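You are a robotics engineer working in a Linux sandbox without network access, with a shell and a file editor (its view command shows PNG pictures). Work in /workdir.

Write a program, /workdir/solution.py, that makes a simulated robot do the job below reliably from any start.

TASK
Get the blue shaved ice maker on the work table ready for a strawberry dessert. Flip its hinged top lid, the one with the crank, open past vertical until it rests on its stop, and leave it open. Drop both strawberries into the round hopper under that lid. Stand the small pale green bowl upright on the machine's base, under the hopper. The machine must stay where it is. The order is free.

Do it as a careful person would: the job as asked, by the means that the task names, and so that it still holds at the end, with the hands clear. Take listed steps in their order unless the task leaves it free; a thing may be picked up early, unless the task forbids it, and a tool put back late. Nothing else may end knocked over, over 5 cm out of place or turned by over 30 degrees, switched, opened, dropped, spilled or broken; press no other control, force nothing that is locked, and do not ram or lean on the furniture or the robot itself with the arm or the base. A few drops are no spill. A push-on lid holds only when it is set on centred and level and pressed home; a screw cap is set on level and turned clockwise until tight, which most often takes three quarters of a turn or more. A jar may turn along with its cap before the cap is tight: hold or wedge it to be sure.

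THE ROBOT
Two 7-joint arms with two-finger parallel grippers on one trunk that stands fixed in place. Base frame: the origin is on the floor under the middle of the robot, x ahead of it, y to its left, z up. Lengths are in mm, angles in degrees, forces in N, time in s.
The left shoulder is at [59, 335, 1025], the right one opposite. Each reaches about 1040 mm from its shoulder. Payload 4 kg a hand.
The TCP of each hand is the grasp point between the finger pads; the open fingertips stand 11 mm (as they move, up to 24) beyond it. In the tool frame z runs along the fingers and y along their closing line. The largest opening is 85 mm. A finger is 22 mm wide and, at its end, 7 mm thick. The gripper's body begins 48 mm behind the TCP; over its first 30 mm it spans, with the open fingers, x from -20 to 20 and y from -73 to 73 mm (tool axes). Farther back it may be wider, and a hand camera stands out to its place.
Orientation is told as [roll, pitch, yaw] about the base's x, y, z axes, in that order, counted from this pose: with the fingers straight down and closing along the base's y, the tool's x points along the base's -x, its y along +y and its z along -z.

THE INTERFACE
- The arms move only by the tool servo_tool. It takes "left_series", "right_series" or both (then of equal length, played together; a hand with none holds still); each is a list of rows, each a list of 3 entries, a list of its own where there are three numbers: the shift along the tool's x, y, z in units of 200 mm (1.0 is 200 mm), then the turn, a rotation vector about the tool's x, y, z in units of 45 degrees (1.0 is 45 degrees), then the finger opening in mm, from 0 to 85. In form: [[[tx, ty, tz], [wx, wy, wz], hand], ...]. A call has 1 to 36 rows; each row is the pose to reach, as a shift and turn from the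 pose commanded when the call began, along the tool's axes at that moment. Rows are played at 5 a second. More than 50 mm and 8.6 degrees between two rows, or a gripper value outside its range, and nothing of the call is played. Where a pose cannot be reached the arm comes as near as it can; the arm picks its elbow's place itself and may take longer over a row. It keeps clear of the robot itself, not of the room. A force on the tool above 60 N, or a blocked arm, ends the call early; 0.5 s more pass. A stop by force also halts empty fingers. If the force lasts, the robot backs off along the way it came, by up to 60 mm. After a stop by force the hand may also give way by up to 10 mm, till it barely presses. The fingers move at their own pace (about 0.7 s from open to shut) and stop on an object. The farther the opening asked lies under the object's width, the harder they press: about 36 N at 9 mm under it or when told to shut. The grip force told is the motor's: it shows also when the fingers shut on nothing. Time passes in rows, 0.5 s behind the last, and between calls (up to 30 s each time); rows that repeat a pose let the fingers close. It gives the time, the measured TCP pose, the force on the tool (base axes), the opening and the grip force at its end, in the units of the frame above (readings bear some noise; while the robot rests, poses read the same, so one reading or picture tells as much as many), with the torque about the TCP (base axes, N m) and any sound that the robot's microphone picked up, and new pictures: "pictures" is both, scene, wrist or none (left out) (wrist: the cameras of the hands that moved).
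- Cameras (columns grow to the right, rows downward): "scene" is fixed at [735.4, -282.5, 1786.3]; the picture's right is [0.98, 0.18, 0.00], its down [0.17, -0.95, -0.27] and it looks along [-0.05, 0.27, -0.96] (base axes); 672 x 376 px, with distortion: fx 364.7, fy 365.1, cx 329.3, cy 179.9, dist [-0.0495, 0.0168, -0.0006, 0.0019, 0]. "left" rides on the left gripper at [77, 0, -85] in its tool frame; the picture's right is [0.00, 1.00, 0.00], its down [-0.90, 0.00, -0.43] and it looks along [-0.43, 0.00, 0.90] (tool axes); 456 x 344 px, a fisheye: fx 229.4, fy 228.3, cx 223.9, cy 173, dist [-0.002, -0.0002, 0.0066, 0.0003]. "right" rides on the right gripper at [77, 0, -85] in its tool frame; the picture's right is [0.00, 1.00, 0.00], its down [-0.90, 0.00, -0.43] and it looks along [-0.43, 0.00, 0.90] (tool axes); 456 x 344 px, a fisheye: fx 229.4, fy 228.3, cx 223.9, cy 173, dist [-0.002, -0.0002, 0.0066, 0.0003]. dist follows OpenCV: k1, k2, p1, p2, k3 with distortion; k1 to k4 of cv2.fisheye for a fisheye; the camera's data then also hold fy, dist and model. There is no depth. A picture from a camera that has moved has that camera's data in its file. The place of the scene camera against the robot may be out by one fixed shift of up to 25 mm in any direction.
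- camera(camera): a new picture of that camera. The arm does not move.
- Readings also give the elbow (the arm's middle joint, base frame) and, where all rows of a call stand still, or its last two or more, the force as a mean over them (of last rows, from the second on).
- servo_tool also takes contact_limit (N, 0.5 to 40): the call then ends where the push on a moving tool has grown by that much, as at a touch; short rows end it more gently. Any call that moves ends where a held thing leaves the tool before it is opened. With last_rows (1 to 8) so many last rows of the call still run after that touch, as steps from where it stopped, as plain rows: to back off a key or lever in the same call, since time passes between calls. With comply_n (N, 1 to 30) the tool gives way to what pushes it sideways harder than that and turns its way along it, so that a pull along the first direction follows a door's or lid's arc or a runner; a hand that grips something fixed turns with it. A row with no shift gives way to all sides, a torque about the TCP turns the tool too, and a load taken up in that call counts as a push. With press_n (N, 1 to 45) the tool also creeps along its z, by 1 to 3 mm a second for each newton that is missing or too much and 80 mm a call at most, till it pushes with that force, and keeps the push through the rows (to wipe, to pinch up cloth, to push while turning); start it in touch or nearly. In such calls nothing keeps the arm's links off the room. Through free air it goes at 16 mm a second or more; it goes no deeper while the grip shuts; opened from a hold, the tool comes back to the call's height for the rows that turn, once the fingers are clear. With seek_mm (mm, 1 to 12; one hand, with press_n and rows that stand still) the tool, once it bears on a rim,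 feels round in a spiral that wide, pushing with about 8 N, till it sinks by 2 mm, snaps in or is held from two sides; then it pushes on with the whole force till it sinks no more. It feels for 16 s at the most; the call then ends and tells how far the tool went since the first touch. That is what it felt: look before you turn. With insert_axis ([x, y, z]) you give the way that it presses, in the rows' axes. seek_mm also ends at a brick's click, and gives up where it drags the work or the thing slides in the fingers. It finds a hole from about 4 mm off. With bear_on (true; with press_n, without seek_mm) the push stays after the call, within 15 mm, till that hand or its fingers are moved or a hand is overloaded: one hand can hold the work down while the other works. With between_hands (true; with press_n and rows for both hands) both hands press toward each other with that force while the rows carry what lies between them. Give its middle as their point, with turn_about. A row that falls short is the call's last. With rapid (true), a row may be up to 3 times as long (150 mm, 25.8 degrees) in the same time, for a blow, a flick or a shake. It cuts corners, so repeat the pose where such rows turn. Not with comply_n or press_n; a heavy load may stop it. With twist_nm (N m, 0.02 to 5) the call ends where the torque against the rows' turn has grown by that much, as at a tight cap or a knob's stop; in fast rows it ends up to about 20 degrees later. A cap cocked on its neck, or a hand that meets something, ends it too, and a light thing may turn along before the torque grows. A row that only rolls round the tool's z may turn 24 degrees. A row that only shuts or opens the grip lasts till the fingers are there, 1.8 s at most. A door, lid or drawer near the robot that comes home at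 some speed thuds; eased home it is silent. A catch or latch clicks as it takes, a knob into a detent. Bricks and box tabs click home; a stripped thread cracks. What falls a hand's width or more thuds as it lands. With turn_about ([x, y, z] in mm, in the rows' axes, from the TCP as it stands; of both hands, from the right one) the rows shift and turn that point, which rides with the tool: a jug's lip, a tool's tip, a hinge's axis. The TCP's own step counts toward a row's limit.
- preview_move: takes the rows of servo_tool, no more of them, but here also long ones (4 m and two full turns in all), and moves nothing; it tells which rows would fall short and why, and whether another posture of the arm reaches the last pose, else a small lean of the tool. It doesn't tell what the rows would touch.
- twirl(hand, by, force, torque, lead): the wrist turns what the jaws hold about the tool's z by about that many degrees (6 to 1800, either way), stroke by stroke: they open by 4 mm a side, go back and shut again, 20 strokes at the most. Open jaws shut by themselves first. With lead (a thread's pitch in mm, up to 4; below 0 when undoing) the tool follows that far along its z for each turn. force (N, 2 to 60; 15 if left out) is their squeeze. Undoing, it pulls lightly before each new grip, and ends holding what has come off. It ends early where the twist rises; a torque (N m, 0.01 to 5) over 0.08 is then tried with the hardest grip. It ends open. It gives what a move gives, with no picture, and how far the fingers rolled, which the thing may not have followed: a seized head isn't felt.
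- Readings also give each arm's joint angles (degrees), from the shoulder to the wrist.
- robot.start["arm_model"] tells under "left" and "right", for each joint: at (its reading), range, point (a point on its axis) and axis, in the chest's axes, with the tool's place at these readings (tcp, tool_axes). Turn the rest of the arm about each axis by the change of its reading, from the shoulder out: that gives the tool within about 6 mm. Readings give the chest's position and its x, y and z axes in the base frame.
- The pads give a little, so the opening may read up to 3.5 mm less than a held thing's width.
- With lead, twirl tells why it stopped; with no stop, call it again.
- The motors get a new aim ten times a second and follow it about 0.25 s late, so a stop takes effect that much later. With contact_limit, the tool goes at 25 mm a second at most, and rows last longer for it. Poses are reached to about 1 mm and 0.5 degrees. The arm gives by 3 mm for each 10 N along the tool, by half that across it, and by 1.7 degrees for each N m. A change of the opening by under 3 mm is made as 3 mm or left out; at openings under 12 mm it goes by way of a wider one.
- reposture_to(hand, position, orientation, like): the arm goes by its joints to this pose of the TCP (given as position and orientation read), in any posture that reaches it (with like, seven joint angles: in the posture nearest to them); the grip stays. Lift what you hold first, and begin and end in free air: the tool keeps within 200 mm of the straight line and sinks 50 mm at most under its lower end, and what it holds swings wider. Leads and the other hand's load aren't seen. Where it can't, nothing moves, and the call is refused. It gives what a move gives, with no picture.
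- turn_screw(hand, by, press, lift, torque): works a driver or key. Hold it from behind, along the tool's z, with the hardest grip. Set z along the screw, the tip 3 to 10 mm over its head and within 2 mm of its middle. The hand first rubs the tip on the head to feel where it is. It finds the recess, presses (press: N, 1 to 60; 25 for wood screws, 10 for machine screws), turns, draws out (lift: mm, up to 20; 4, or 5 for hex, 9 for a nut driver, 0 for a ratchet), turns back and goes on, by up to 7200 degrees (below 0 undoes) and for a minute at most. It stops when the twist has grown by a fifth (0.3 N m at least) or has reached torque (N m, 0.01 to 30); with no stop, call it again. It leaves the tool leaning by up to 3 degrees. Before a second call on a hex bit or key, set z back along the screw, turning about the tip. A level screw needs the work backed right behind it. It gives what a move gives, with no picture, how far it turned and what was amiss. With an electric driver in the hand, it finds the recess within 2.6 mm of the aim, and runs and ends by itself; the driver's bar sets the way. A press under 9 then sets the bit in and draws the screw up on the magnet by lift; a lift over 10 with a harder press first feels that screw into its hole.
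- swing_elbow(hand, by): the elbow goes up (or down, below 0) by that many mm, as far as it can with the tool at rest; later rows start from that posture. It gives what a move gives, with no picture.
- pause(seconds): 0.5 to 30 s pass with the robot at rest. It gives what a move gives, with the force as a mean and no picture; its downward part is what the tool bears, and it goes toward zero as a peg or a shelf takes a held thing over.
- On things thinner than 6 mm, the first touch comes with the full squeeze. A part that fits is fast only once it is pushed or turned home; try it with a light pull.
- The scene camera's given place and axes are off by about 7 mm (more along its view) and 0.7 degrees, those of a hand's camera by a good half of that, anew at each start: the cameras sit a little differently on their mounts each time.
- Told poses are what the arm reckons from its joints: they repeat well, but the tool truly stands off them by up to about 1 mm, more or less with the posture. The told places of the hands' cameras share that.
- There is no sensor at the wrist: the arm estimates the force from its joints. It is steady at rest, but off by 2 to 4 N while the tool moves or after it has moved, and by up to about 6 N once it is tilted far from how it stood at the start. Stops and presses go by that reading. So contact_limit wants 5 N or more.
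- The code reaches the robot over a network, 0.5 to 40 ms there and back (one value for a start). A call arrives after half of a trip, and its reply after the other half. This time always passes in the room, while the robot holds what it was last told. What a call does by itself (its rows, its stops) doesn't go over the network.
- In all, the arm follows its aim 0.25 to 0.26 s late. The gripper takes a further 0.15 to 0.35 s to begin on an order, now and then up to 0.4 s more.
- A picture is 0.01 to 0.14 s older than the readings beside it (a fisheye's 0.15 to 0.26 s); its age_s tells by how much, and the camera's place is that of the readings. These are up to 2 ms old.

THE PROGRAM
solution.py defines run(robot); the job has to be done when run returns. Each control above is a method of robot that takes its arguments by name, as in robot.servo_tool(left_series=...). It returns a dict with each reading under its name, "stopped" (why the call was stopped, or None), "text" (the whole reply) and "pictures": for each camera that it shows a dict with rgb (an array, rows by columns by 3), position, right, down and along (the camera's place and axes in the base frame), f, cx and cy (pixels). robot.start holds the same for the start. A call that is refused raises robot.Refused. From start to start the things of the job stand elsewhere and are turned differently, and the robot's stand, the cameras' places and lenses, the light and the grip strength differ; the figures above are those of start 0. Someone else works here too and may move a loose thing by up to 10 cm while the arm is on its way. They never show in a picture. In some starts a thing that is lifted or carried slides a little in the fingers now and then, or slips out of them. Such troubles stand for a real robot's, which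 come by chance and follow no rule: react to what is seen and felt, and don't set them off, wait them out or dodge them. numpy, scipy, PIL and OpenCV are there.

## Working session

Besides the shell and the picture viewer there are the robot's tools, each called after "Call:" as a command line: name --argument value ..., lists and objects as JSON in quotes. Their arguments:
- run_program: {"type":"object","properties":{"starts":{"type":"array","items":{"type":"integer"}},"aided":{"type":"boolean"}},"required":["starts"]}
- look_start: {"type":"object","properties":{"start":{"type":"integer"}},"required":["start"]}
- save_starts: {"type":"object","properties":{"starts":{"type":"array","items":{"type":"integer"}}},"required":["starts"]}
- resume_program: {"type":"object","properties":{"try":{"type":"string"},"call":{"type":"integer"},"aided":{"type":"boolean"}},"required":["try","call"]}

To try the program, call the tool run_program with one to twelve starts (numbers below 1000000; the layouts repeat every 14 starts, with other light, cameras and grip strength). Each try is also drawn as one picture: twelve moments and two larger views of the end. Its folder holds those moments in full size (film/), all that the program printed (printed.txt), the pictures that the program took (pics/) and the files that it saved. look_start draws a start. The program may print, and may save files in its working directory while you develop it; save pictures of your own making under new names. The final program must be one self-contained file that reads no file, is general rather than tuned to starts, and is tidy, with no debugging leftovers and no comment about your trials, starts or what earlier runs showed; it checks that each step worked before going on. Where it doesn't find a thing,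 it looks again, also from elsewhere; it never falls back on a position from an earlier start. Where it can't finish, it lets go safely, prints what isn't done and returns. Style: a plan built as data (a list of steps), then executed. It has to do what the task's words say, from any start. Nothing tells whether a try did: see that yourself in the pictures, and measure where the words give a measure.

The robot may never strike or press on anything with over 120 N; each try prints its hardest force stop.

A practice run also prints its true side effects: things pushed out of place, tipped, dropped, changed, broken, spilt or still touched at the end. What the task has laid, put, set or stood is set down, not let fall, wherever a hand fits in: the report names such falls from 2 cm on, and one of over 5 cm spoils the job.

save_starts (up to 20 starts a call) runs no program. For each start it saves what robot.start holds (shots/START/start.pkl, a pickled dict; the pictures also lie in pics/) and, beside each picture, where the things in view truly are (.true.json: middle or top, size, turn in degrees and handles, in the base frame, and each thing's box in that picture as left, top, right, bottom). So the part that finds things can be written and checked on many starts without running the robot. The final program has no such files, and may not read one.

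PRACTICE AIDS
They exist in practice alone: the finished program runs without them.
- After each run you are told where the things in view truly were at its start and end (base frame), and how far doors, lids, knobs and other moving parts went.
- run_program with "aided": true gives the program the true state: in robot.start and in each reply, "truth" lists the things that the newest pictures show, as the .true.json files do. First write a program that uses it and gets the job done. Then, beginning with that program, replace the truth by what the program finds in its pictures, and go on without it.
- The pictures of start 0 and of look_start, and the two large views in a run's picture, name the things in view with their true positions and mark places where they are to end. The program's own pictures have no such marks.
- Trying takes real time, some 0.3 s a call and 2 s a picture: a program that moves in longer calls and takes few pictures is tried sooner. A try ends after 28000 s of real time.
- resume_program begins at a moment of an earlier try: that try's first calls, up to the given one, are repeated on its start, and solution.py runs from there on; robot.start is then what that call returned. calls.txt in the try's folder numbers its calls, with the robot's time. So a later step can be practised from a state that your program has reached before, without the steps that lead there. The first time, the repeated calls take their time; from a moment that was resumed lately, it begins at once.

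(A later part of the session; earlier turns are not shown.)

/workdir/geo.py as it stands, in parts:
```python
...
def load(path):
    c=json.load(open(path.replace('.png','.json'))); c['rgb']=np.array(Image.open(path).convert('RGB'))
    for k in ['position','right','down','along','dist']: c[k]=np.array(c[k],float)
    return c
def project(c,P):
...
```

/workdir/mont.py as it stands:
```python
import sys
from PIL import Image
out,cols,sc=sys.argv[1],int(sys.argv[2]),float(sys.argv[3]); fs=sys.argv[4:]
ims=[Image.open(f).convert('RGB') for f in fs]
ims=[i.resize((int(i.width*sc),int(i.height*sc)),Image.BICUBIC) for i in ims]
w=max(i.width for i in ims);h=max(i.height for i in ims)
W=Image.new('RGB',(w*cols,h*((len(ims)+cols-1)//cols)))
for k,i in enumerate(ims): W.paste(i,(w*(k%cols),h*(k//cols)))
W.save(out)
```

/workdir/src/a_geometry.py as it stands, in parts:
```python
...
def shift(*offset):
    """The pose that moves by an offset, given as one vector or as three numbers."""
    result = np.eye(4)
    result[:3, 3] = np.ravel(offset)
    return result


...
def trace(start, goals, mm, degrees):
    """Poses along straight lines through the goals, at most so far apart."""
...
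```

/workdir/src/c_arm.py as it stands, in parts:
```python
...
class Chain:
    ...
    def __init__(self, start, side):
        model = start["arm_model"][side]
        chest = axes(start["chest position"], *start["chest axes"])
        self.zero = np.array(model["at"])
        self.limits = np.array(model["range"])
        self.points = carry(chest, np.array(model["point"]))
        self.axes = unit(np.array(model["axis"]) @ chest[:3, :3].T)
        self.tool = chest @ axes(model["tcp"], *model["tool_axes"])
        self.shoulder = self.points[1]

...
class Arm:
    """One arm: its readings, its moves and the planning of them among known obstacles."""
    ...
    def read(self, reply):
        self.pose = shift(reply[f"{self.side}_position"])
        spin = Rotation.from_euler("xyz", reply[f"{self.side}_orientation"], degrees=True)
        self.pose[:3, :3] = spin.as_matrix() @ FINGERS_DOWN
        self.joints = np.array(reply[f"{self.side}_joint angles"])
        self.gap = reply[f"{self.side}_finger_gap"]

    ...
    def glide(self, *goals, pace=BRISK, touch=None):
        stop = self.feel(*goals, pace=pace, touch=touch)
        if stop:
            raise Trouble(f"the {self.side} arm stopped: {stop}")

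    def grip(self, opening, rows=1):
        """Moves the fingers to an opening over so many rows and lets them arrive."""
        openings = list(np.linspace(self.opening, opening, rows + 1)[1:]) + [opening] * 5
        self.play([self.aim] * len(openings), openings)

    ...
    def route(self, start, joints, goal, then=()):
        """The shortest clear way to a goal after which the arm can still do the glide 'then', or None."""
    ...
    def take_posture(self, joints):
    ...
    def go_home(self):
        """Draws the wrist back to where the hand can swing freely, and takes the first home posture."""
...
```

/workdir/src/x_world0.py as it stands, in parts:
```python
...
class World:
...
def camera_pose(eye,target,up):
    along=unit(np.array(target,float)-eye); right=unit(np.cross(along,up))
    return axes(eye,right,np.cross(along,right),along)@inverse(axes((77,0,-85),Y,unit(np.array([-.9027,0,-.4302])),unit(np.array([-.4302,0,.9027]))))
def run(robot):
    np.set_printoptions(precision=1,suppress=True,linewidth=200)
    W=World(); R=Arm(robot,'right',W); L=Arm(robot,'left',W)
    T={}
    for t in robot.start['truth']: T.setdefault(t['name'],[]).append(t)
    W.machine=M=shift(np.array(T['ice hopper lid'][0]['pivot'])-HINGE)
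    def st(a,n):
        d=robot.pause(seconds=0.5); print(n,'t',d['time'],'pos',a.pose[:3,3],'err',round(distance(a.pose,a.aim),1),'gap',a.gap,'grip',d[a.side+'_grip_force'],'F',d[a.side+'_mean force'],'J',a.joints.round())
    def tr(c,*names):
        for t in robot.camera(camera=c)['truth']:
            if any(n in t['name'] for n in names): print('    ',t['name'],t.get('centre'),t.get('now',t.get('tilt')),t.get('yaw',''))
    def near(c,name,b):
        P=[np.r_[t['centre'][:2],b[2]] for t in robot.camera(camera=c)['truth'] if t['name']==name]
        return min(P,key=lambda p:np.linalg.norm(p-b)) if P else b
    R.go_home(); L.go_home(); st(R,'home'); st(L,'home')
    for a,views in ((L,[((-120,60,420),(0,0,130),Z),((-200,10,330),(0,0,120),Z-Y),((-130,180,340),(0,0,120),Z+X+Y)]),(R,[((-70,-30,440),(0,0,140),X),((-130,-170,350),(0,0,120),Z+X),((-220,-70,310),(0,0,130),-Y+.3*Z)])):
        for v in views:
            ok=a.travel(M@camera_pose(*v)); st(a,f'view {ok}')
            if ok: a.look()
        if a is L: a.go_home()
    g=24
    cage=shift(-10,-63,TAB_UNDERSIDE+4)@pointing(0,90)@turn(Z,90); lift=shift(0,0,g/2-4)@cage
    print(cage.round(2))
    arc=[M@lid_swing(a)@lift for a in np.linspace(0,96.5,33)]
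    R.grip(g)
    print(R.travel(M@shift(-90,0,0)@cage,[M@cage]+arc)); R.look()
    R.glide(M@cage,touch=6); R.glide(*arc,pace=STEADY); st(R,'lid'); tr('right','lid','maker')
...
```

Call:
run_program --starts '[1,4,7,10]' --aided true

```text
start 1: the program ran to its end; ended at 242 s after 147 calls; force stops 0; side effects: none; picture: runs/006_start1/film.png
truly, at the start (base frame, mm): ice hopper lid middle [830.0, -103.0, 920.0], turned to -0.0 degrees (shut 0.0, open 95.0); strawberry middle [902.0, 63.0, 725.0], turned 172.0 degrees; strawberry middle [941.0, 381.0, 725.0], turned -72.0 degrees; small side bowl middle [812.0, -340.0, 731.0], turned -32.0 degrees; shaved ice stand top [830.0, -120.0, 722.0], turned 0.0 degrees
truly, at the end (base frame, mm): ice hopper lid middle [830.0, -30.0, 974.0], turned to 95.0 degrees (shut 0.0, open 95.0); strawberry middle [826.0, -115.0, 867.0], turned 124.0 degrees; ice hopper top [830.0, -100.0, 853.0], turned 0.0 degrees; strawberry middle [848.0, -84.0, 867.0], turned -35.0 degrees; small side bowl middle [829.0, -118.0, 743.0], turned -29.0 degrees
truly, parts that move: ice hopper lid turns from 0 (shut) to 95 (open) degrees: -0 at the start, -0 to 95 on the way, 95 at the end; shaved ice crank turns from 0 (shut) to 360 (open) degrees: -0 at the start, -0.4 to -0 on the way, -0.4 at the end; dumpling press leaf turns from 0 (shut) to 180 (open) degrees: -0 at the start, -0 to -0 on the way, -0 at the end; rice cooker start key slides from 0 (shut) to 2 (open) mm: -0 at the start, -0 to -0 on the way, -0 at the end; hot water unlock key slides from 0 (shut) to 2 (open) mm: -0 at the start, -0 to -0 on the way, -0 at the end
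9.   3.  39. -28.]
lifted t 108.2 pos [895.7  62.8 778.1] err 0.3 gap 25.9 grip 3.3 F [-1.59, 2.0, -2.3] J [ 25.  76.  13.  31.   3.  41. -27.]
True
drop t 120.6 pos [ 826.9 -107.9  937. ] err 0.4 gap 25.3 grip 2.1 F [-1.45, 0.45, -1.16] J [ 56.  67.  44.  52.   8.  24. -59.]
     strawberry [838.0, -108.0, 928.0] 25 160.0
     strawberry [941.0, 381.0, 725.0] 0 -72.0
True
     ice hopper lid [830.0, -30.0, 974.0] 95.0 
     strawberry [826.0, -115.0, 867.0] 80 124.0
     strawberry [941.0, 381.0, 725.0] 0 -72.0
     shaved ice maker [830.0, -100.0, 810.0] 0 0.0
grasp 30 0
     strawberry [826.0, -115.0, 867.0] 80 124.0
     strawberry [941.0, 381.0, 725.0] 0 -72.0
closed t 147.1 pos [936.3 380.6 738.6] err 0.1 gap 24.3 grip 6.9 F [1.15, 0.13, 1.57] J [-5. 83. -3. 21.  0. 47.  5.]
lifted t 150.5 pos [936.1 380.7 777.5] err 0.3 gap 24.3 grip 6.3 F [-0.43, 0.72, -0.49] J [-4. 80. -3. 20.  1. 50.  4.]
True
drop t 166.5 pos [ 827.7 -107.6  937.1] err 0.2 gap 24.0 grip 5.9 F [-1.65, 1.25, -0.12] J [ 58.  69.  50.  51.  -2.  24. -53.]
     strawberry [826.0, -115.0, 867.0] 80 124.0
     strawberry [839.0, -108.0, 928.0] 30 -71.0
True
     ice hopper lid [830.0, -30.0, 974.0] 95.0 
     strawberry [826.0, -115.0, 867.0] 80 124.0
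     strawberry [848.0, -84.0, 867.0] 80 -35.0
     shaved ice maker [830.0, -100.0, 810.0] 0 0.0
az 15
closed t 194.8 pos [ 820.5 -389.2  758.2] err 0.1 gap 5.1 grip 37.3 F [0.91, 0.74, 1.96] J [-30.  74. -29.  54. -19.  40.  44.]
     small side bowl [815.0, -340.0, 732.0] 4 -36.0
lifted t 197.2 pos [ 820.5 -389.2  770.9] err 0.3 gap 5.1 grip 38.1 F [0.13, 1.94, 0.38] J [-30.  73. -29.  54. -19.  42.  44.]
     small side bowl [814.0, -340.0, 744.0] 4 -36.0
room 17.207073197799588 7.089671582421261
     small side bowl [833.0, -251.0, 750.0] 14 -33.0
front t 199.9 pos [ 841.4 -306.9  768.2] err 0.2 gap 4.5 grip 37.2 F [-1.05, 2.2, -0.5] J [-26.  79. -32.  46. -24.  48.  39.]
     small side bowl [832.0, -121.0, 751.0] 14 -33.0
stopped in row 7 (right hand): the force on the tool changed by as much as was asked; the commanded pose now lies on the row's line, as far along as the tool got
down t 208.7 pos [ 841.7 -177.2  764.7] err 0.0 gap 4.5 grip 37.1 F [-0.55, 1.91, 1.85] J [-17.  77. -34.  54. -26.  35.  36.]
[ 0.5 -0.3  2.2]
     small side bowl [832.0, -121.0, 748.0] 15 -32.0
     small side bowl [829.0, -118.0, 743.0] 0 -29.0
     small side bowl [829.0, -118.0, 743.0] 0 -29.0
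     shaved ice maker [830.0, -100.0, 810.0] 0 0.0
True

start 4: the program ran to its end; ended at 230 s after 146 calls; force stops 0; side effects: none; picture: runs/006_start4/film.png
truly, at the start (base frame, mm): ice hopper lid middle [880.0, -53.0, 920.0], turned to -0.0 degrees (shut 0.0, open 95.0); strawberry middle [811.0, 72.0, 725.0], turned -162.0 degrees; ice hopper top [880.0, -50.0, 853.0], turned 0.0 degrees; strawberry middle [931.0, 107.0, 725.0], turned 125.0 degrees; small side bowl middle [844.0, -310.0, 731.0], turned 72.0 degrees; shaved ice stand top [880.0, -70.0, 722.0], turned 0.0 degrees
truly, at the end (base frame, mm): ice hopper lid middle [880.0, 20.0, 974.0], turned to 95.0 degrees (shut 0.0, open 95.0); strawberry middle [871.0, -42.0, 866.0], turned -134.0 degrees; ice hopper top [880.0, -50.0, 853.0], turned 0.0 degrees; strawberry middle [898.0, -69.0, 868.0], turned 33.0 degrees; small side bowl middle [888.0, -43.0, 743.0], turned 69.0 degrees
truly, parts that move: ice hopper lid turns from 0 (shut) to 95 (open) degrees: -0 at the start, -0 to 95 on the way, 95 at the end; shaved ice crank turns from 0 (shut) to 360 (open) degrees: -0 at the start, -0.3 to -0 on the way, -0.3 at the end; dumpling press leaf turns from 0 (shut) to 180 (open) degrees: -0 at the start, -0 to -0 on the way, -0 at the end
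     strawberry [931.0, 107.0, 725.0] 0 125.0
closed t 101.0 pos [804.5  76.7 736.6] err 0.2 gap 25.6 grip 3.1 F [-0.22, -0.07, -0.35] J [ -1.  70. -27.  68.   9.  11.  30.]
lifted t 104.3 pos [805.6  76.3 777.8] err 0.4 gap 25.6 grip 2.3 F [-0.32, -1.55, -0.73] J [ -0.  65. -26.  69.   8.  14.  28.]
True
drop t 115.1 pos [877.4 -57.5 937.4] err 0.3 gap 25.6 grip 2.3 F [-0.12, 0.7, -0.11] J [ 53.  72.  57.  48. -24.  23. -34.]
     strawberry [889.0, -58.0, 930.0] 20 -120.0
     strawberry [931.0, 107.0, 725.0] 0 125.0
True
     ice hopper lid [880.0, 20.0, 974.0] 95.0 
     strawberry [874.0, -45.0, 866.0] 102 -132.0
     strawberry [931.0, 107.0, 725.0] 0 125.0
     shaved ice maker [880.0, -50.0, 810.0] 0 0.0
grasp 35 0
     strawberry [874.0, -45.0, 866.0] 102 -132.0
     strawberry [931.0, 107.0, 725.0] 0 125.0
closed t 140.2 pos [925.5 106.5 737.3] err 0.2 gap 25.2 grip 9.2 F [-0.02, -0.59, 0.28] J [ 24.  85.  38.  21. -31.  44. -14.]
lifted t 143.5 pos [924.6 106.8 777.3] err 0.5 gap 25.2 grip 9.3 F [-0.04, 0.05, 0.01] J [ 24.  81.  38.  22. -30.  47. -14.]
True
drop t 155.4 pos [877.6 -58.  937.5] err 0.1 gap 25.2 grip 9.2 F [-0.46, 0.42, 0.42] J [ 53.  72.  58.  48. -26.  24. -33.]
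     strawberry [874.0, -45.0, 866.0] 102 -132.0
     strawberry [888.0, -58.0, 928.0] 25 122.0
True
     ice hopper lid [880.0, 20.0, 974.0] 95.0 
     strawberry [871.0, -42.0, 866.0] 102 -134.0
     strawberry [898.0, -69.0, 868.0] 66 34.0
     shaved ice maker [880.0, -50.0, 810.0] 0 0.0
az 15
closed t 183.2 pos [ 852.2 -359.   758.2] err 0.1 gap 6.0 grip 34.3 F [-2.27, -1.27, 2.3] J [-25.  76. -28.  46. -18.  43.  40.]
     small side bowl [845.0, -309.0, 732.0] 2 70.0
lifted t 185.5 pos [ 852.9 -359.3  770.3] err 0.2 gap 6.0 grip 34.3 F [-1.75, -1.91, -0.38] J [-24.  75. -27.  47. -18.  44.  39.]
     small side bowl [847.0, -309.0, 744.0] 2 70.0
room 17.207073197799588 7.089671582421261
     small side bowl [883.0, -202.0, 754.0] 15 69.0
front t 188.6 pos [ 890.8 -256.9  767.9] err 0.4 gap 6.0 grip 34.7 F [-1.41, -0.46, 0.24] J [-16.  85. -30.  27. -23.  54.  31.]
     small side bowl [884.0, -73.0, 755.0] 15 69.0
None
down t 197.6 pos [ 891.9 -127.   761.7] err 1.2 gap 6.0 grip 34.4 F [-2.05, -2.33, 4.4] J [ -7.  84. -30.  33. -24.  43.  26.]
[ 0.7 -0.1 -0.8]
     small side bowl [884.0, -72.0, 748.0] 16 69.0
     small side bowl [882.0, -73.0, 743.0] 0 69.0
     small side bowl [882.0, -73.0, 743.0] 0 69.0
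     shaved ice maker [880.0, -50.0, 810.0] 0 0.0
True

start 7: the program ran to its end; ended at 226 s after 146 calls; force stops 0; side effects: none; picture: runs/006_start7/film.png
truly, at the start (base frame, mm): ice hopper lid middle [780.0, -3.0, 920.0], turned to -0.0 degrees (shut 0.0, open 95.0); strawberry middle [658.0, 20.0, 725.0], turned -49.0 degrees; strawberry middle [786.0, 174.0, 725.0], turned -90.0 degrees; small side bowl middle [671.0, -275.0, 731.0], turned -32.0 degrees; shaved ice stand top [780.0, -20.0, 722.0], turned 0.0 degrees
truly, at the end (base frame, mm): ice hopper lid middle [780.0, 70.0, 974.0], turned to 95.0 degrees (shut 0.0, open 95.0); strawberry middle [759.0, -17.0, 868.0], turned -91.0 degrees; ice hopper top [780.0, 0.0, 853.0], turned 0.0 degrees; strawberry middle [805.0, 8.0, 867.0], turned -52.0 degrees; small side bowl middle [782.0, -18.0, 743.0], turned -31.0 degrees; shaved ice stand top [780.0, -20.0, 722.0], turned 0.0 degrees; shaved ice crank middle [823.0, 105.0, 968.0], turned to -0.3 degrees (shut 0.0, open 360.0)
truly, parts that move: ice hopper lid turns from 0 (shut) to 95 (open) degrees: -0 at the start, -0 to 95 on the way, 95 at the end; shaved ice crank turns from 0 (shut) to 360 (open) degrees: -0 at the start, -0.3 to -0 on the way, -0.3 at the end; dumpling press leaf turns from 0 (shut) to 180 (open) degrees: -0 at the start, -0 to -0 on the way, -0 at the end
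] J [ 47.  58.  21.  88.   6.  12. -44.]
lifted t 104.6 pos [653.2  20.3 777.9] err 0.3 gap 26.0 grip 3.8 F [-1.71, 0.98, 2.84] J [ 47.  53.  21.  88.   6.  17. -43.]
True
drop t 113.7 pos [777.5  -7.5 936.7] err 0.4 gap 26.0 grip 3.5 F [-1.33, 1.32, 4.67] J [ 62.  58.  50.  81.   7.   4. -56.]
     strawberry [788.0, -8.0, 928.0] 30 -53.0
     strawberry [786.0, 174.0, 725.0] 0 -90.0
True
     ice hopper lid [780.0, 70.0, 974.0] 95.0 
     strawberry [759.0, -17.0, 868.0] 132 -91.0
     strawberry [786.0, 174.0, 725.0] 0 -90.0
     shaved ice maker [780.0, 0.0, 810.0] 0 0.0
grasp 10 0
     strawberry [759.0, -17.0, 868.0] 132 -91.0
     strawberry [786.0, 174.0, 725.0] 0 -90.0
closed t 137.0 pos [786.1 173.9 737.6] err 0.4 gap 25.6 grip 7.9 F [-0.02, 0.68, 0.26] J [ 16.  72.  11.  40. -10.  59.  -9.]
lifted t 140.3 pos [786.1 174.4 776.9] err 0.5 gap 25.6 grip 7.8 F [-0.77, 1.13, 0.69] J [16. 68. 11. 40. -9. 62. -9.]
True
drop t 151.3 pos [778.3  -8.8 935.8] err 0.4 gap 25.6 grip 7.8 F [-1.12, 0.99, 2.53] J [ 62.  58.  50.  81.   3.   4. -52.]
     strawberry [759.0, -17.0, 868.0] 132 -91.0
     strawberry [788.0, -9.0, 928.0] 50 -90.0
True
     ice hopper lid [780.0, 70.0, 974.0] 95.0 
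     strawberry [759.0, -17.0, 868.0] 132 -91.0
     strawberry [805.0, 8.0, 867.0] 80 -52.0
     shaved ice maker [780.0, 0.0, 810.0] 0 0.0
az 15
closed t 178.4 pos [ 679.6 -324.5  758.1] err 0.2 gap 5.2 grip 35.0 F [1.42, -1.3, 1.05] J [-41.  65. -40.  95. -22.  13.  53.]
     small side bowl [674.0, -274.0, 732.0] 3 -36.0
lifted t 180.8 pos [ 679.7 -323.6  770.7] err 0.3 gap 5.2 grip 34.9 F [0.98, -1.2, -1.17] J [-41.  63. -40.  94. -22.  15.  52.]
     small side bowl [673.0, -274.0, 744.0] 3 -35.0
room 17.207073197799573 7.089671582421261
     small side bowl [783.0, -152.0, 752.0] 15 -34.0
front t 184.3 pos [ 791.2 -206.7  768. ] err 0.3 gap 4.8 grip 34.5 F [0.8, -0.56, 0.34] J [-24.  74. -38.  68. -26.  29.  41.]
     small side bowl [783.0, -21.0, 752.0] 15 -32.0
stopped in row 8 (right hand): the force on the tool changed by as much as was asked; the commanded pose now lies on the row's line, as far along as the tool got
down t 193.4 pos [792.2 -77.1 763.5] err 0.0 gap 4.4 grip 34.2 F [-0.13, -0.63, 0.74] J [-12.  74. -38.  68. -28.  19.  36.]
[ 1.  -0.2  1. ]
     small side bowl [784.0, -22.0, 748.0] 16 -31.0
     small side bowl [782.0, -18.0, 743.0] 0 -31.0
     small side bowl [782.0, -18.0, 743.0] 0 -31.0
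     shaved ice maker [780.0, 0.0, 810.0] 0 0.0
True

start 10: the program crashed; ended at 210 s after 140 calls; force stops 0; side effects: none; picture: runs/006_start10/film.png
truly, at the start (base frame, mm): ice hopper lid middle [880.0, -103.0, 920.0], turned to -0.0 degrees (shut 0.0, open 95.0); strawberry middle [845.0, 282.0, 725.0], turned -29.0 degrees; ice hopper top [880.0, -100.0, 853.0], turned 0.0 degrees; strawberry middle [941.0, 114.0, 725.0], turned 84.0 degrees; small side bowl middle [837.0, -536.0, 731.0], turned 138.0 degrees; shaved ice stand top [880.0, -120.0, 722.0], turned 0.0 degrees
truly, at the end (base frame, mm): ice hopper lid middle [880.0, -30.0, 974.0], turned to 95.0 degrees (shut 0.0, open 95.0); strawberry middle [899.0, -81.0, 866.0], turned 7.0 degrees; ice hopper top [880.0, -100.0, 853.0], turned 0.0 degrees; strawberry middle [873.0, -125.0, 866.0], turned 169.0 degrees; small side bowl middle [877.0, -118.0, 743.0], turned 148.0 degrees; shaved ice stand top [880.0, -120.0, 722.0], turned 0.0 degrees; shaved ice maker middle [880.0, -100.0, 810.0], turned 0.0 degrees; radish piece middle [1050.0, -270.0, 755.0], turned -90.0 degrees; china radish grater middle [1080.0, -150.0, 723.0], turned -90.0 degrees; bamboo tea whisk middle [1040.0, -20.0, 762.0], turned -90.0 degrees; shaved ice crank middle [923.0, 4.0, 968.0], turned to -0.4 degrees (shut 0.0, open 360.0); sesame cup middle [1080.0, -380.0, 733.0], turned -90.0 degrees; matcha bowl middle [1070.0, 80.0, 746.0], turned -90.0 degrees; brown egg middle [1217.0, -256.0, 741.0], turned -90.0 degrees; bamboo egg basket middle [1240.0, -270.0, 725.0], turned -90.0 degrees; brown egg middle [1240.0, -297.0, 741.0], turned -90.0 degrees
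truly, parts that move: ice hopper lid turns from 0 (shut) to 95 (open) degrees: -0 at the start, -0 to 95 on the way, 95 at the end; shaved ice crank turns from 0 (shut) to 360 (open) degrees: -0 at the start, -0.4 to -0 on the way, -0.4 at the end; dumpling press leaf turns from 0 (shut) to 180 (open) degrees: -0 at the start, -0 to -0 on the way, -0 at the end
.7 F [-1.08, -0.15, 1.24] J [ 21.  81.  15.  31.   0.  31. -24.]
lifted t 144.2 pos [933.1 113.6 777.1] err 0.5 gap 25.4 grip 10.5 F [-1.2, -1.31, -0.84] J [ 21.  77.  15.  32.   0.  33. -23.]
True
drop t 156.4 pos [ 877.2 -108.3  937.1] err 0.3 gap 25.4 grip 11.8 F [-1.41, -1.43, -0.13] J [ 48.  73.  40.  34.   8.  33. -55.]
     strawberry [897.0, -82.0, 866.0] 102 1.0
     strawberry [889.0, -108.0, 928.0] 20 84.0
True
     ice hopper lid [880.0, -30.0, 974.0] 95.0 
     strawberry [899.0, -81.0, 866.0] 102 7.0
     strawberry [873.0, -125.0, 866.0] 102 169.0
     shaved ice maker [880.0, -100.0, 810.0] 0 0.0
az 5
MOVED [ 825. -475.  710.]
az 15
closed t 188.8 pos [ 833.9 -523.7  758.6] err 0.2 gap 5.9 grip 39.5 F [0.14, -0.17, 0.07] J [-33.  85. -24.  21. -19.  66.  46.]
     small side bowl [828.0, -476.0, 732.0] 4 138.0
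lifted t 191.8 pos [ 834.2 -524.2  770.7] err 0.3 gap 5.1 grip 38.7 F [-1.25, -1.15, -1.5] J [-33.  84. -24.  23. -19.  66.  45.]
     small side bowl [827.0, -475.0, 741.0] 3 139.0
room 17.207073197799588 7.089671582421261
     small side bowl [880.0, -252.0, 750.0] 16 144.0
front t 196.2 pos [ 890.8 -307.1  767.9] err 0.4 gap 4.3 grip 37.8 F [-0.05, -0.68, -2.16] J [-18.  88. -27.  19. -24.  62.  32.]
     small side bowl [881.0, -122.0, 751.0] 16 144.0
stopped in row 6 (right hand): the force on the tool changed by as much as was asked; the commanded pose now lies on the row's line, as far along as the tool got
down t 204.9 pos [ 891.5 -176.9  765.8] err 0.0 gap 4.7 grip 37.7 F [-1.84, -1.78, 1.84] J [-10.  84. -28.  32. -25.  47.  29.]
[ 0.3 -0.   3.3]
     small side bowl [881.0, -122.0, 748.0] 16 144.0
     small side bowl [877.0, -118.0, 743.0] 0 149.0
Traceback (most recent call last):
  File "solution.py", line 463, in run
    R.grip(30,6); tr('right','side bowl'); R.glide(R.aim@shift(0,0,-70),touch=6); tr('right','side bowl','maker')
                                           ~~~~~~~^^^^^^^^^^^^^^^^^^^^^^^^^^^^^^
  File "solution.py", line 308, in glide
    raise Trouble(f"the {self.side} arm stopped: {stop}")
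<run_path>.Trouble: the right arm stopped: stopped in row 1 (right hand): the force on the tool changed by as much as was asked; the commanded pose now lies on the row's line, as far along as the tool got
```

```bash
cd /workdir; grep -H -E 'MOVED|TROUBLE|view False' runs/006_*/printed.txt; tail -12 runs/006_start4/calls.txt; cd runs/006_start4; ls film; python3 ../../mont.py ../../pics/m.png 3 1.2 $(ls pics/*right.png | tail -2) $(ls film/* | tail -1)
```

```text
runs/006_start10/printed.txt:MOVED [ 825. -475.  710.]
135 200.7 s camera
136 204.2 s servo_tool
137 204.2 s camera
138 207.3 s servo_tool
139 210.7 s reposture_to
140 215.2 s reposture_to
141 218.5 s servo_tool
142 221.0 s servo_tool
143 222.0 s pause
144 222.0 s camera
145 225.1 s servo_tool
146 230.0 s reposture_to
00_0s.png
01_21s.png
02_32s.png
03_52s.png
04_71s.png
05_90s.png
06_102s.png
07_124s.png
08_150s.png
09_179s.png
10_201s.png
11_230s.png
```

View /workdir/pics/m.png

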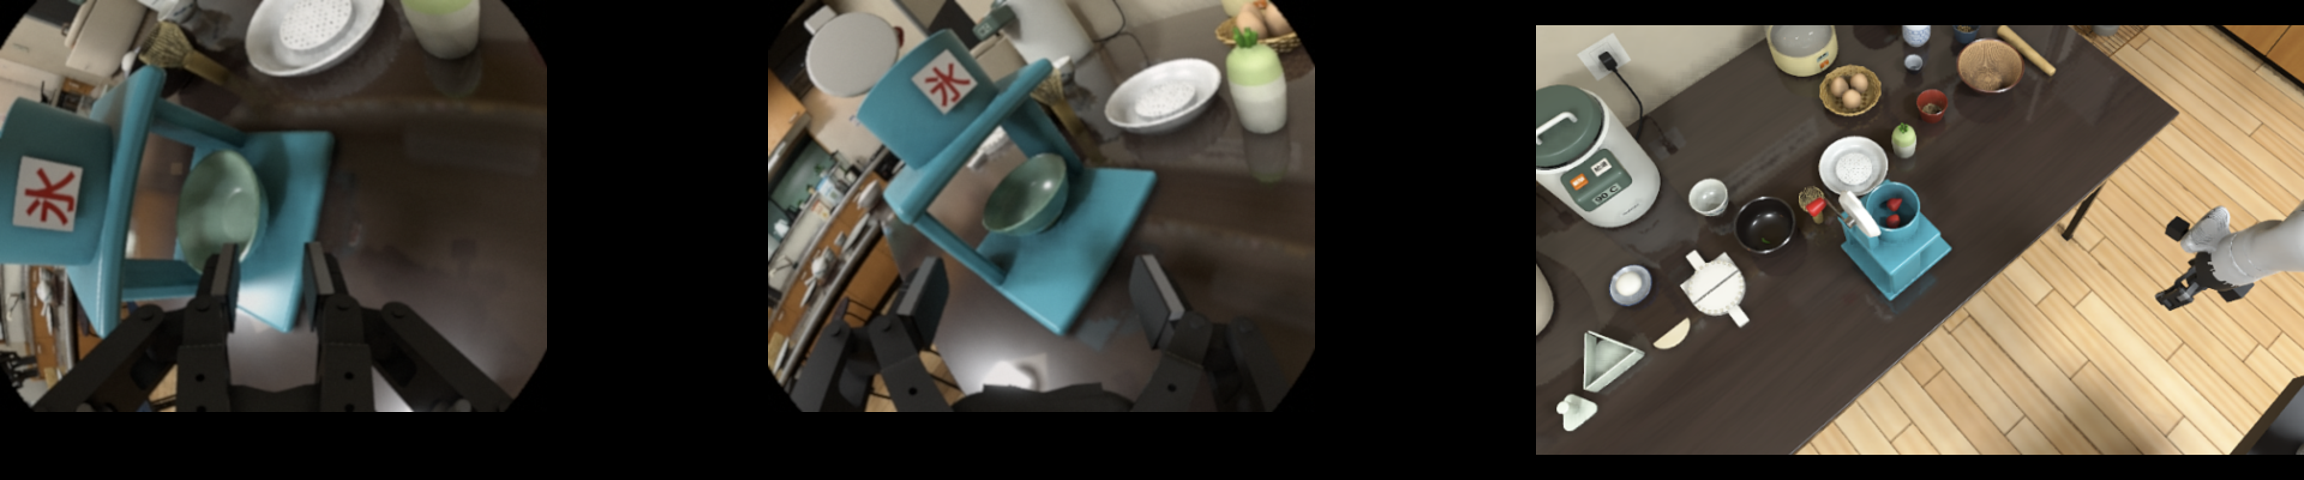

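```bash
cd /workdir/src; python3 - <<'E'
s=open('x_world0.py').read()
s=s[:s.index('def run(robot)')]+'''
def run(robot):
    import pickle
    np.set_printoptions(precision=1,suppress=True,linewidth=200)
    st=dict(robot.start); print(list(st))
    W=World(); W.machine=M=shift(880,-50,710); W.lid=95
    robot.start={**robot.pause(seconds=.5),'arm_model':st.get('arm_model',MODEL)}
    R=Arm(robot,'right',W); R.opening=30
    def tr(n):
        for c in ('right','scene'):
          for t in robot.camera(camera=c)['truth']:
            if 'side bowl' in t['name']: print(n,c,R.pose[:3,3],t['centre'],t['tilt'],t['yaw'])
        print(n,R.pose[:3,3])
    tr('start'); R.go_home(); tr('home'); R.take_posture(R.homes[1]); tr('flat')
    G=M@camera_pose((-70,-210,170),(0,-15,40),Z+X)
    print(G[:3,3],[w[:3,3] for w in R.route(R.aim,R.joints,G)])
    for P in trace(R.aim,[G],60,90): R.glide(P); tr('way')
    R.grip(85); tr('open')
'''
import pickle
s+='MODEL='+repr(pickle.load(open('../shots/4/start.pkl','rb'))['arm_model'])+'\n'
open('x_res.py','w').write(s)
E
cat a_geometry.py c_arm.py x_res.py > ../solution.py
```

```text
(no output)
```

Call:
resume_program --try "runs/006_start4" --call 137 --aided true

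```text
start 4: the program ran to its end; ended at 227 s after 34 calls; force stops 0; side effects: none; picture: runs/007_start4/film.png
truly, at the start (base frame, mm): ice hopper lid middle [880.0, -53.0, 920.0], turned to -0.0 degrees (shut 0.0, open 95.0); strawberry middle [811.0, 72.0, 725.0], turned -162.0 degrees; ice hopper top [880.0, -50.0, 853.0], turned 0.0 degrees; strawberry middle [931.0, 107.0, 725.0], turned 125.0 degrees; small side bowl middle [844.0, -310.0, 731.0], turned 72.0 degrees; shaved ice stand top [880.0, -70.0, 722.0], turned 0.0 degrees
truly, at the end (base frame, mm): ice hopper lid middle [880.0, 20.0, 974.0], turned to 95.0 degrees (shut 0.0, open 95.0); strawberry middle [871.0, -42.0, 866.0], turned -134.0 degrees; ice hopper top [880.0, -50.0, 853.0], turned 0.0 degrees; strawberry middle [898.0, -69.0, 868.0], turned 33.0 degrees; small side bowl middle [888.0, -43.0, 743.0], turned 69.0 degrees; shaved ice stand top [880.0, -70.0, 722.0], turned 0.0 degrees; shaved ice maker middle [880.0, -50.0, 810.0], turned 0.0 degrees; radish piece middle [1050.0, -220.0, 755.0], turned -90.0 degrees; china radish grater middle [1080.0, -100.0, 723.0], turned -90.0 degrees; shaved ice crank middle [923.0, 54.0, 968.0], turned to -0.3 degrees (shut 0.0, open 360.0); bamboo tea whisk middle [1040.0, 30.0, 762.0], turned -90.0 degrees; sesame cup middle [1080.0, -330.0, 733.0], turned -90.0 degrees; matcha bowl middle [1070.0, 130.0, 746.0], turned -90.0 degrees; ridged grinding bowl middle [1060.0, -490.0, 741.0], turned -90.0 degrees; brown egg middle [1217.0, -206.0, 741.0], turned -90.0 degrees; bamboo egg basket middle [1240.0, -220.0, 725.0], turned -90.0 degrees
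truly, parts that move: ice hopper lid turns from 0 (shut) to 95 (open) degrees: -0 at the start, -0 to 95 on the way, 95 at the end; shaved ice crank turns from 0 (shut) to 360 (open) degrees: -0 at the start, -0.3 to -0 on the way, -0.3 at the end; dumpling press leaf turns from 0 (shut) to 180 (open) degrees: -0 at the start, -0 to -0 on the way, -0 at the end
['stopped', 'text', 'time', 'left_position', 'left_orientation', 'left_force', 'left_wrist_torque', 'left_finger_gap', 'left_grip_force', 'left_joint angles', 'left_elbow', 'right_position', 'right_orientation', 'right_force', 'right_wrist_torque', 'right_finger_gap', 'right_grip_force', 'right_joint angles', 'right_elbow', 'chest position', 'chest axes', 'taken', 'truth', 'pictures', 'arm_model']
start right [ 861.8 -171.7  804.1] [882.0, -73.0, 743.0] 0 69.0
start scene [ 861.8 -171.7  804.1] [882.0, -73.0, 743.0] 0 69.0
start [ 861.8 -171.7  804.1]
home right [ 457.  -329.   892.9] [882.0, -73.0, 743.0] 0 69.0
home scene [ 457.  -329.   892.9] [882.0, -73.0, 743.0] 0 69.0
home [ 457.  -329.   892.9]
flat right [ 715.7 -328.7 1167. ] [882.0, -73.0, 743.0] 0 69.0
flat scene [ 715.7 -328.7 1167. ] [882.0, -73.0, 743.0] 0 69.0
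flat [ 715.7 -328.7 1167. ]
[ 816.1 -177.   801. ] [array([ 715.7, -328.7, 1167. ]), array([ 816.1, -177. ,  801. ]), array([ 816.1, -177. ,  801. ])]
way right [ 730.7 -306.7 1114.2] [882.0, -73.0, 743.0] 0 69.0
way scene [ 730.7 -306.7 1114.2] [882.0, -73.0, 743.0] 0 69.0
way [ 730.7 -306.7 1114.2]
way right [ 744.8 -285.3 1061.5] [882.0, -73.0, 743.0] 0 69.0
way scene [ 744.8 -285.3 1061.5] [882.0, -73.0, 743.0] 0 69.0
way [ 744.8 -285.3 1061.5]
way right [ 758.9 -264.1 1010.4] [882.0, -73.0, 743.0] 0 69.0
way scene [ 758.9 -264.1 1010.4] [882.0, -73.0, 743.0] 0 69.0
way [ 758.9 -264.1 1010.4]
way right [ 773.2 -241.7  958. ] [882.0, -73.0, 743.0] 0 69.0
way scene [ 773.2 -241.7  958. ] [882.0, -73.0, 743.0] 0 69.0
way [ 773.2 -241.7  958. ]
way right [ 787.9 -220.6  905.6] [882.0, -73.0, 743.0] 0 69.0
way scene [ 787.9 -220.6  905.6] [882.0, -73.0, 743.0] 0 69.0
way [ 787.9 -220.6  905.6]
way right [ 801.  -198.8  852.8] [882.0, -73.0, 743.0] 0 69.0
way scene [ 801.  -198.8  852.8] [882.0, -73.0, 743.0] 0 69.0
way [ 801.  -198.8  852.8]
way right [ 816.7 -176.5  801.2] [888.0, -43.0, 743.0] 0 69.0
way scene [ 816.7 -176.5  801.2] [888.0, -43.0, 743.0] 0 69.0
way [ 816.7 -176.5  801.2]
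open right [ 816.7 -176.5  801.3] [888.0, -43.0, 743.0] 0 69.0
open scene [ 816.7 -176.5  801.3] [888.0, -43.0, 743.0] 0 69.0
open [ 816.7 -176.5  801.3]
```

```bash
cd /workdir; cat > t.py <<'E'
from geo import *
import glob
np.set_printoptions(precision=0,suppress=True,linewidth=200)
def hsv(c): 
    h=cv2.cvtColor(cv2.GaussianBlur(c['rgb'],(0,0),.8).astype(np.float32)/255,cv2.COLOR_RGB2HSV); return h*[1,100,100]
def samp(c,P):
    uv=np.round(project(c,P)).astype(int); H=hsv(c); ok=(uv>=0).all(1)&(uv[:,0]<H.shape[1])&(uv[:,1]<H.shape[0]); return H[uv[ok,1],uv[ok,0]]
for s in range(0,20):
    out=[]
    for cam in ('scene','right'):
        c=load(f'shots/{s}/pics/000_{cam}.png'); H=hsv(c); T=json.load(open(f'shots/{s}/pics/000_{cam}.true.json'))['things']
        for n,f in (('small side bowl',.25),('ice hopper lid',.3),('strawberry',.3)):
            for t in T:
                if t['name']==n and 'box' in t and (cam=='scene' or n[1]=='m'):
                    l,tp,r,b=t['box']; w,h=r-l,b-tp; px=H[int(tp+h*f):int(b-h*f)+1,int(l+w*f):int(r-w*f)+1].reshape(-1,3)
                    if n[1]=='t': px[:,0]=(px[:,0]+180)%360-180
                    out.append(n[-4:]+str(np.median(px,0)));break
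        m=(H[...,0]>170)&(H[...,0]<210)&(H[...,1]>35)&(H[...,2]>25); out.append('teal'+str(np.percentile(H[m][:,0],[5,50,95]))+str(np.median(H[m][:,1:],0)))
    print(s,*out)
E
python3 t.py; python3 - <<'E'
import cv2,numpy as np,glob
from PIL import Image
fs=['runs/005_start0/pics/178_right.png','runs/005_start0/pics/165_right.png']+[sorted(glob.glob(f'runs/006_start{s}/pics/*right.png'))[-1] for s in (1,4,7)]+['runs/005_start0/pics/138_left.png']
for f in fs:
    H=cv2.cvtColor(cv2.GaussianBlur(np.array(Image.open(f).convert('RGB')),(0,0),.8).astype(np.float32)/255,cv2.COLOR_RGB2HSV)
    m=(H[...,1]>.12)&(H[...,2]>.12); print(np.histogram(H[m][:,0],np.arange(80,221,10))[0])
E
```

```text
0 bowl[152.  20.  76.]  lid[154.   4.  86.] erry[ 3. 68. 52.] teal[186. 190. 192.][50. 55.] bowl[153.  19.  80.] teal[189. 191. 193.][49. 51.]
1 bowl[139.  15.  79.]  lid[40.  3. 91.] erry[ 4. 70. 60.] teal[186. 190. 192.][44. 55.] bowl[137.  16.  86.] teal[186. 188. 190.][46. 62.]
2 bowl[165.  17.  77.]  lid[220.   4.  98.] erry[ 2. 68. 69.] teal[195. 197. 198.][50. 67.] bowl[167.  20.  82.] teal[194. 195. 197.][52. 65.]
3 bowl[155.  20.  76.]  lid[160.   3.  86.] erry[ 2. 67. 77.] teal[189. 192. 194.][49. 56.] bowl[153.  18.  66.] teal[190. 192. 195.][50. 45.]
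4 bowl[144.  17.  67.]  lid[75.  2. 73.] erry[ 4. 71. 66.] teal[189. 191. 193.][48. 48.] bowl[139.  15.  73.] teal[187. 190. 192.][45. 48.]
5 bowl[167.  19.  77.]  lid[208.   7.  91.] erry[ 2. 67. 78.] teal[195. 196. 198.][53. 60.] bowl[156.  15.  83.] teal[193. 195. 196.][49. 55.]
6 bowl[159.  19.  72.]  lid[197.   4.  78.] erry[ 2. 67. 61.] teal[191. 194. 196.][51. 50.] bowl[156.  16.  72.] teal[192. 194. 197.][49. 47.]
7 bowl[157.  17.  67.]  lid[210.   3.  77.] erry[ 2. 65. 61.] teal[190. 194. 197.][50. 49.] bowl[146.  16.  84.] teal[187. 192. 194.][47. 61.]
8 bowl[154.  19.  62.]  lid[180.   3.  76.] erry[ 3. 67. 63.] teal[189. 193. 194.][49. 50.] bowl[150.  18.  67.] teal[188. 191. 192.][49. 49.]
9 bowl[120.  13.  65.]  lid[30.  7. 82.] erry[ 4. 73. 53.] teal[186. 189. 190.][43. 54.] bowl[137.  14.  91.] teal[189. 190. 192.][46. 66.]
10 bowl[155.  18.  76.]  lid[180.   3.  83.] erry[ 3. 65. 75.] teal[191. 193. 195.][50. 51.] teal[190. 192. 194.][49. 44.]
11 bowl[155.  15.  80.]  lid[260.   1.  95.] erry[ 3. 69. 70.] teal[193. 195. 197.][49. 66.] bowl[168.  19.  84.] teal[195. 196. 198.][53. 69.]
12 bowl[147.  17.  84.]  lid[105.   2.  88.] erry[ 4. 68. 71.] teal[189. 191. 193.][48. 59.] bowl[148.  16.  68.] teal[190. 193. 195.][48. 46.]
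13 bowl[152.  20.  79.]  lid[150.   4.  77.] erry[ 3. 67. 76.] teal[187. 190. 193.][49. 52.] bowl[161.  18.  81.] teal[191. 193. 195.][50. 50.]
14 bowl[136.  13.  71.]  lid[22.  4. 86.] erry[ 3. 73. 64.] teal[190. 192. 194.][46. 55.] bowl[150.  16.  68.] teal[191. 193. 194.][49. 49.]
15 bowl[146.  17.  72.]  lid[120.   1.  91.] erry[ 4. 68. 65.] teal[189. 191. 193.][49. 60.] bowl[153.  17.  71.] teal[191. 193. 194.][50. 56.]
16 bowl[150.  17.  71.]  lid[160.   2.  85.] erry[ 3. 70. 65.] teal[190. 192. 194.][49. 58.] bowl[158.  18.  83.] teal[192. 193. 195.][50. 59.]
17 bowl[155.  18.  75.]  lid[200.   3.  89.] erry[ 2. 69. 72.] teal[192. 194. 196.][49. 56.] bowl[160.  19.  73.] teal[193. 194. 196.][51. 50.]
18 bowl[156.  19.  68.]  lid[189.   3.  75.] erry[ 2. 70. 49.] teal[190. 194. 195.][50. 52.] bowl[154.  15.  77.] teal[193. 194. 196.][48. 51.]
19 bowl[169.  18.  69.]  lid[222.   5.  67.] erry[ 1. 62. 60.] teal[193. 196. 199.][50. 43.] bowl[150.  13.  76.] teal[193. 195. 197.][46. 54.]
[ 1392   314    82    58   345   747  1714  2286  1626  3754  6291 14507
   108     5]
[ 196  251  857 1382 1945 1114 1926 3082 1649 9882 9279 7748    2    0]
[  311   341   321   446  1066  1989  1390   923  2247  3967 16495  1114
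    16    29]
[  211   254   262   302   985  1266  1170   616  1272  3056 10296  9800
     2     0]
[  254   182   101   104   533   926  1770  1312  1156  2927  4689 17048
   182     3]
[ 513  193  129   77  242  505  957 1060  101  376 1286 4040  501  251]
```

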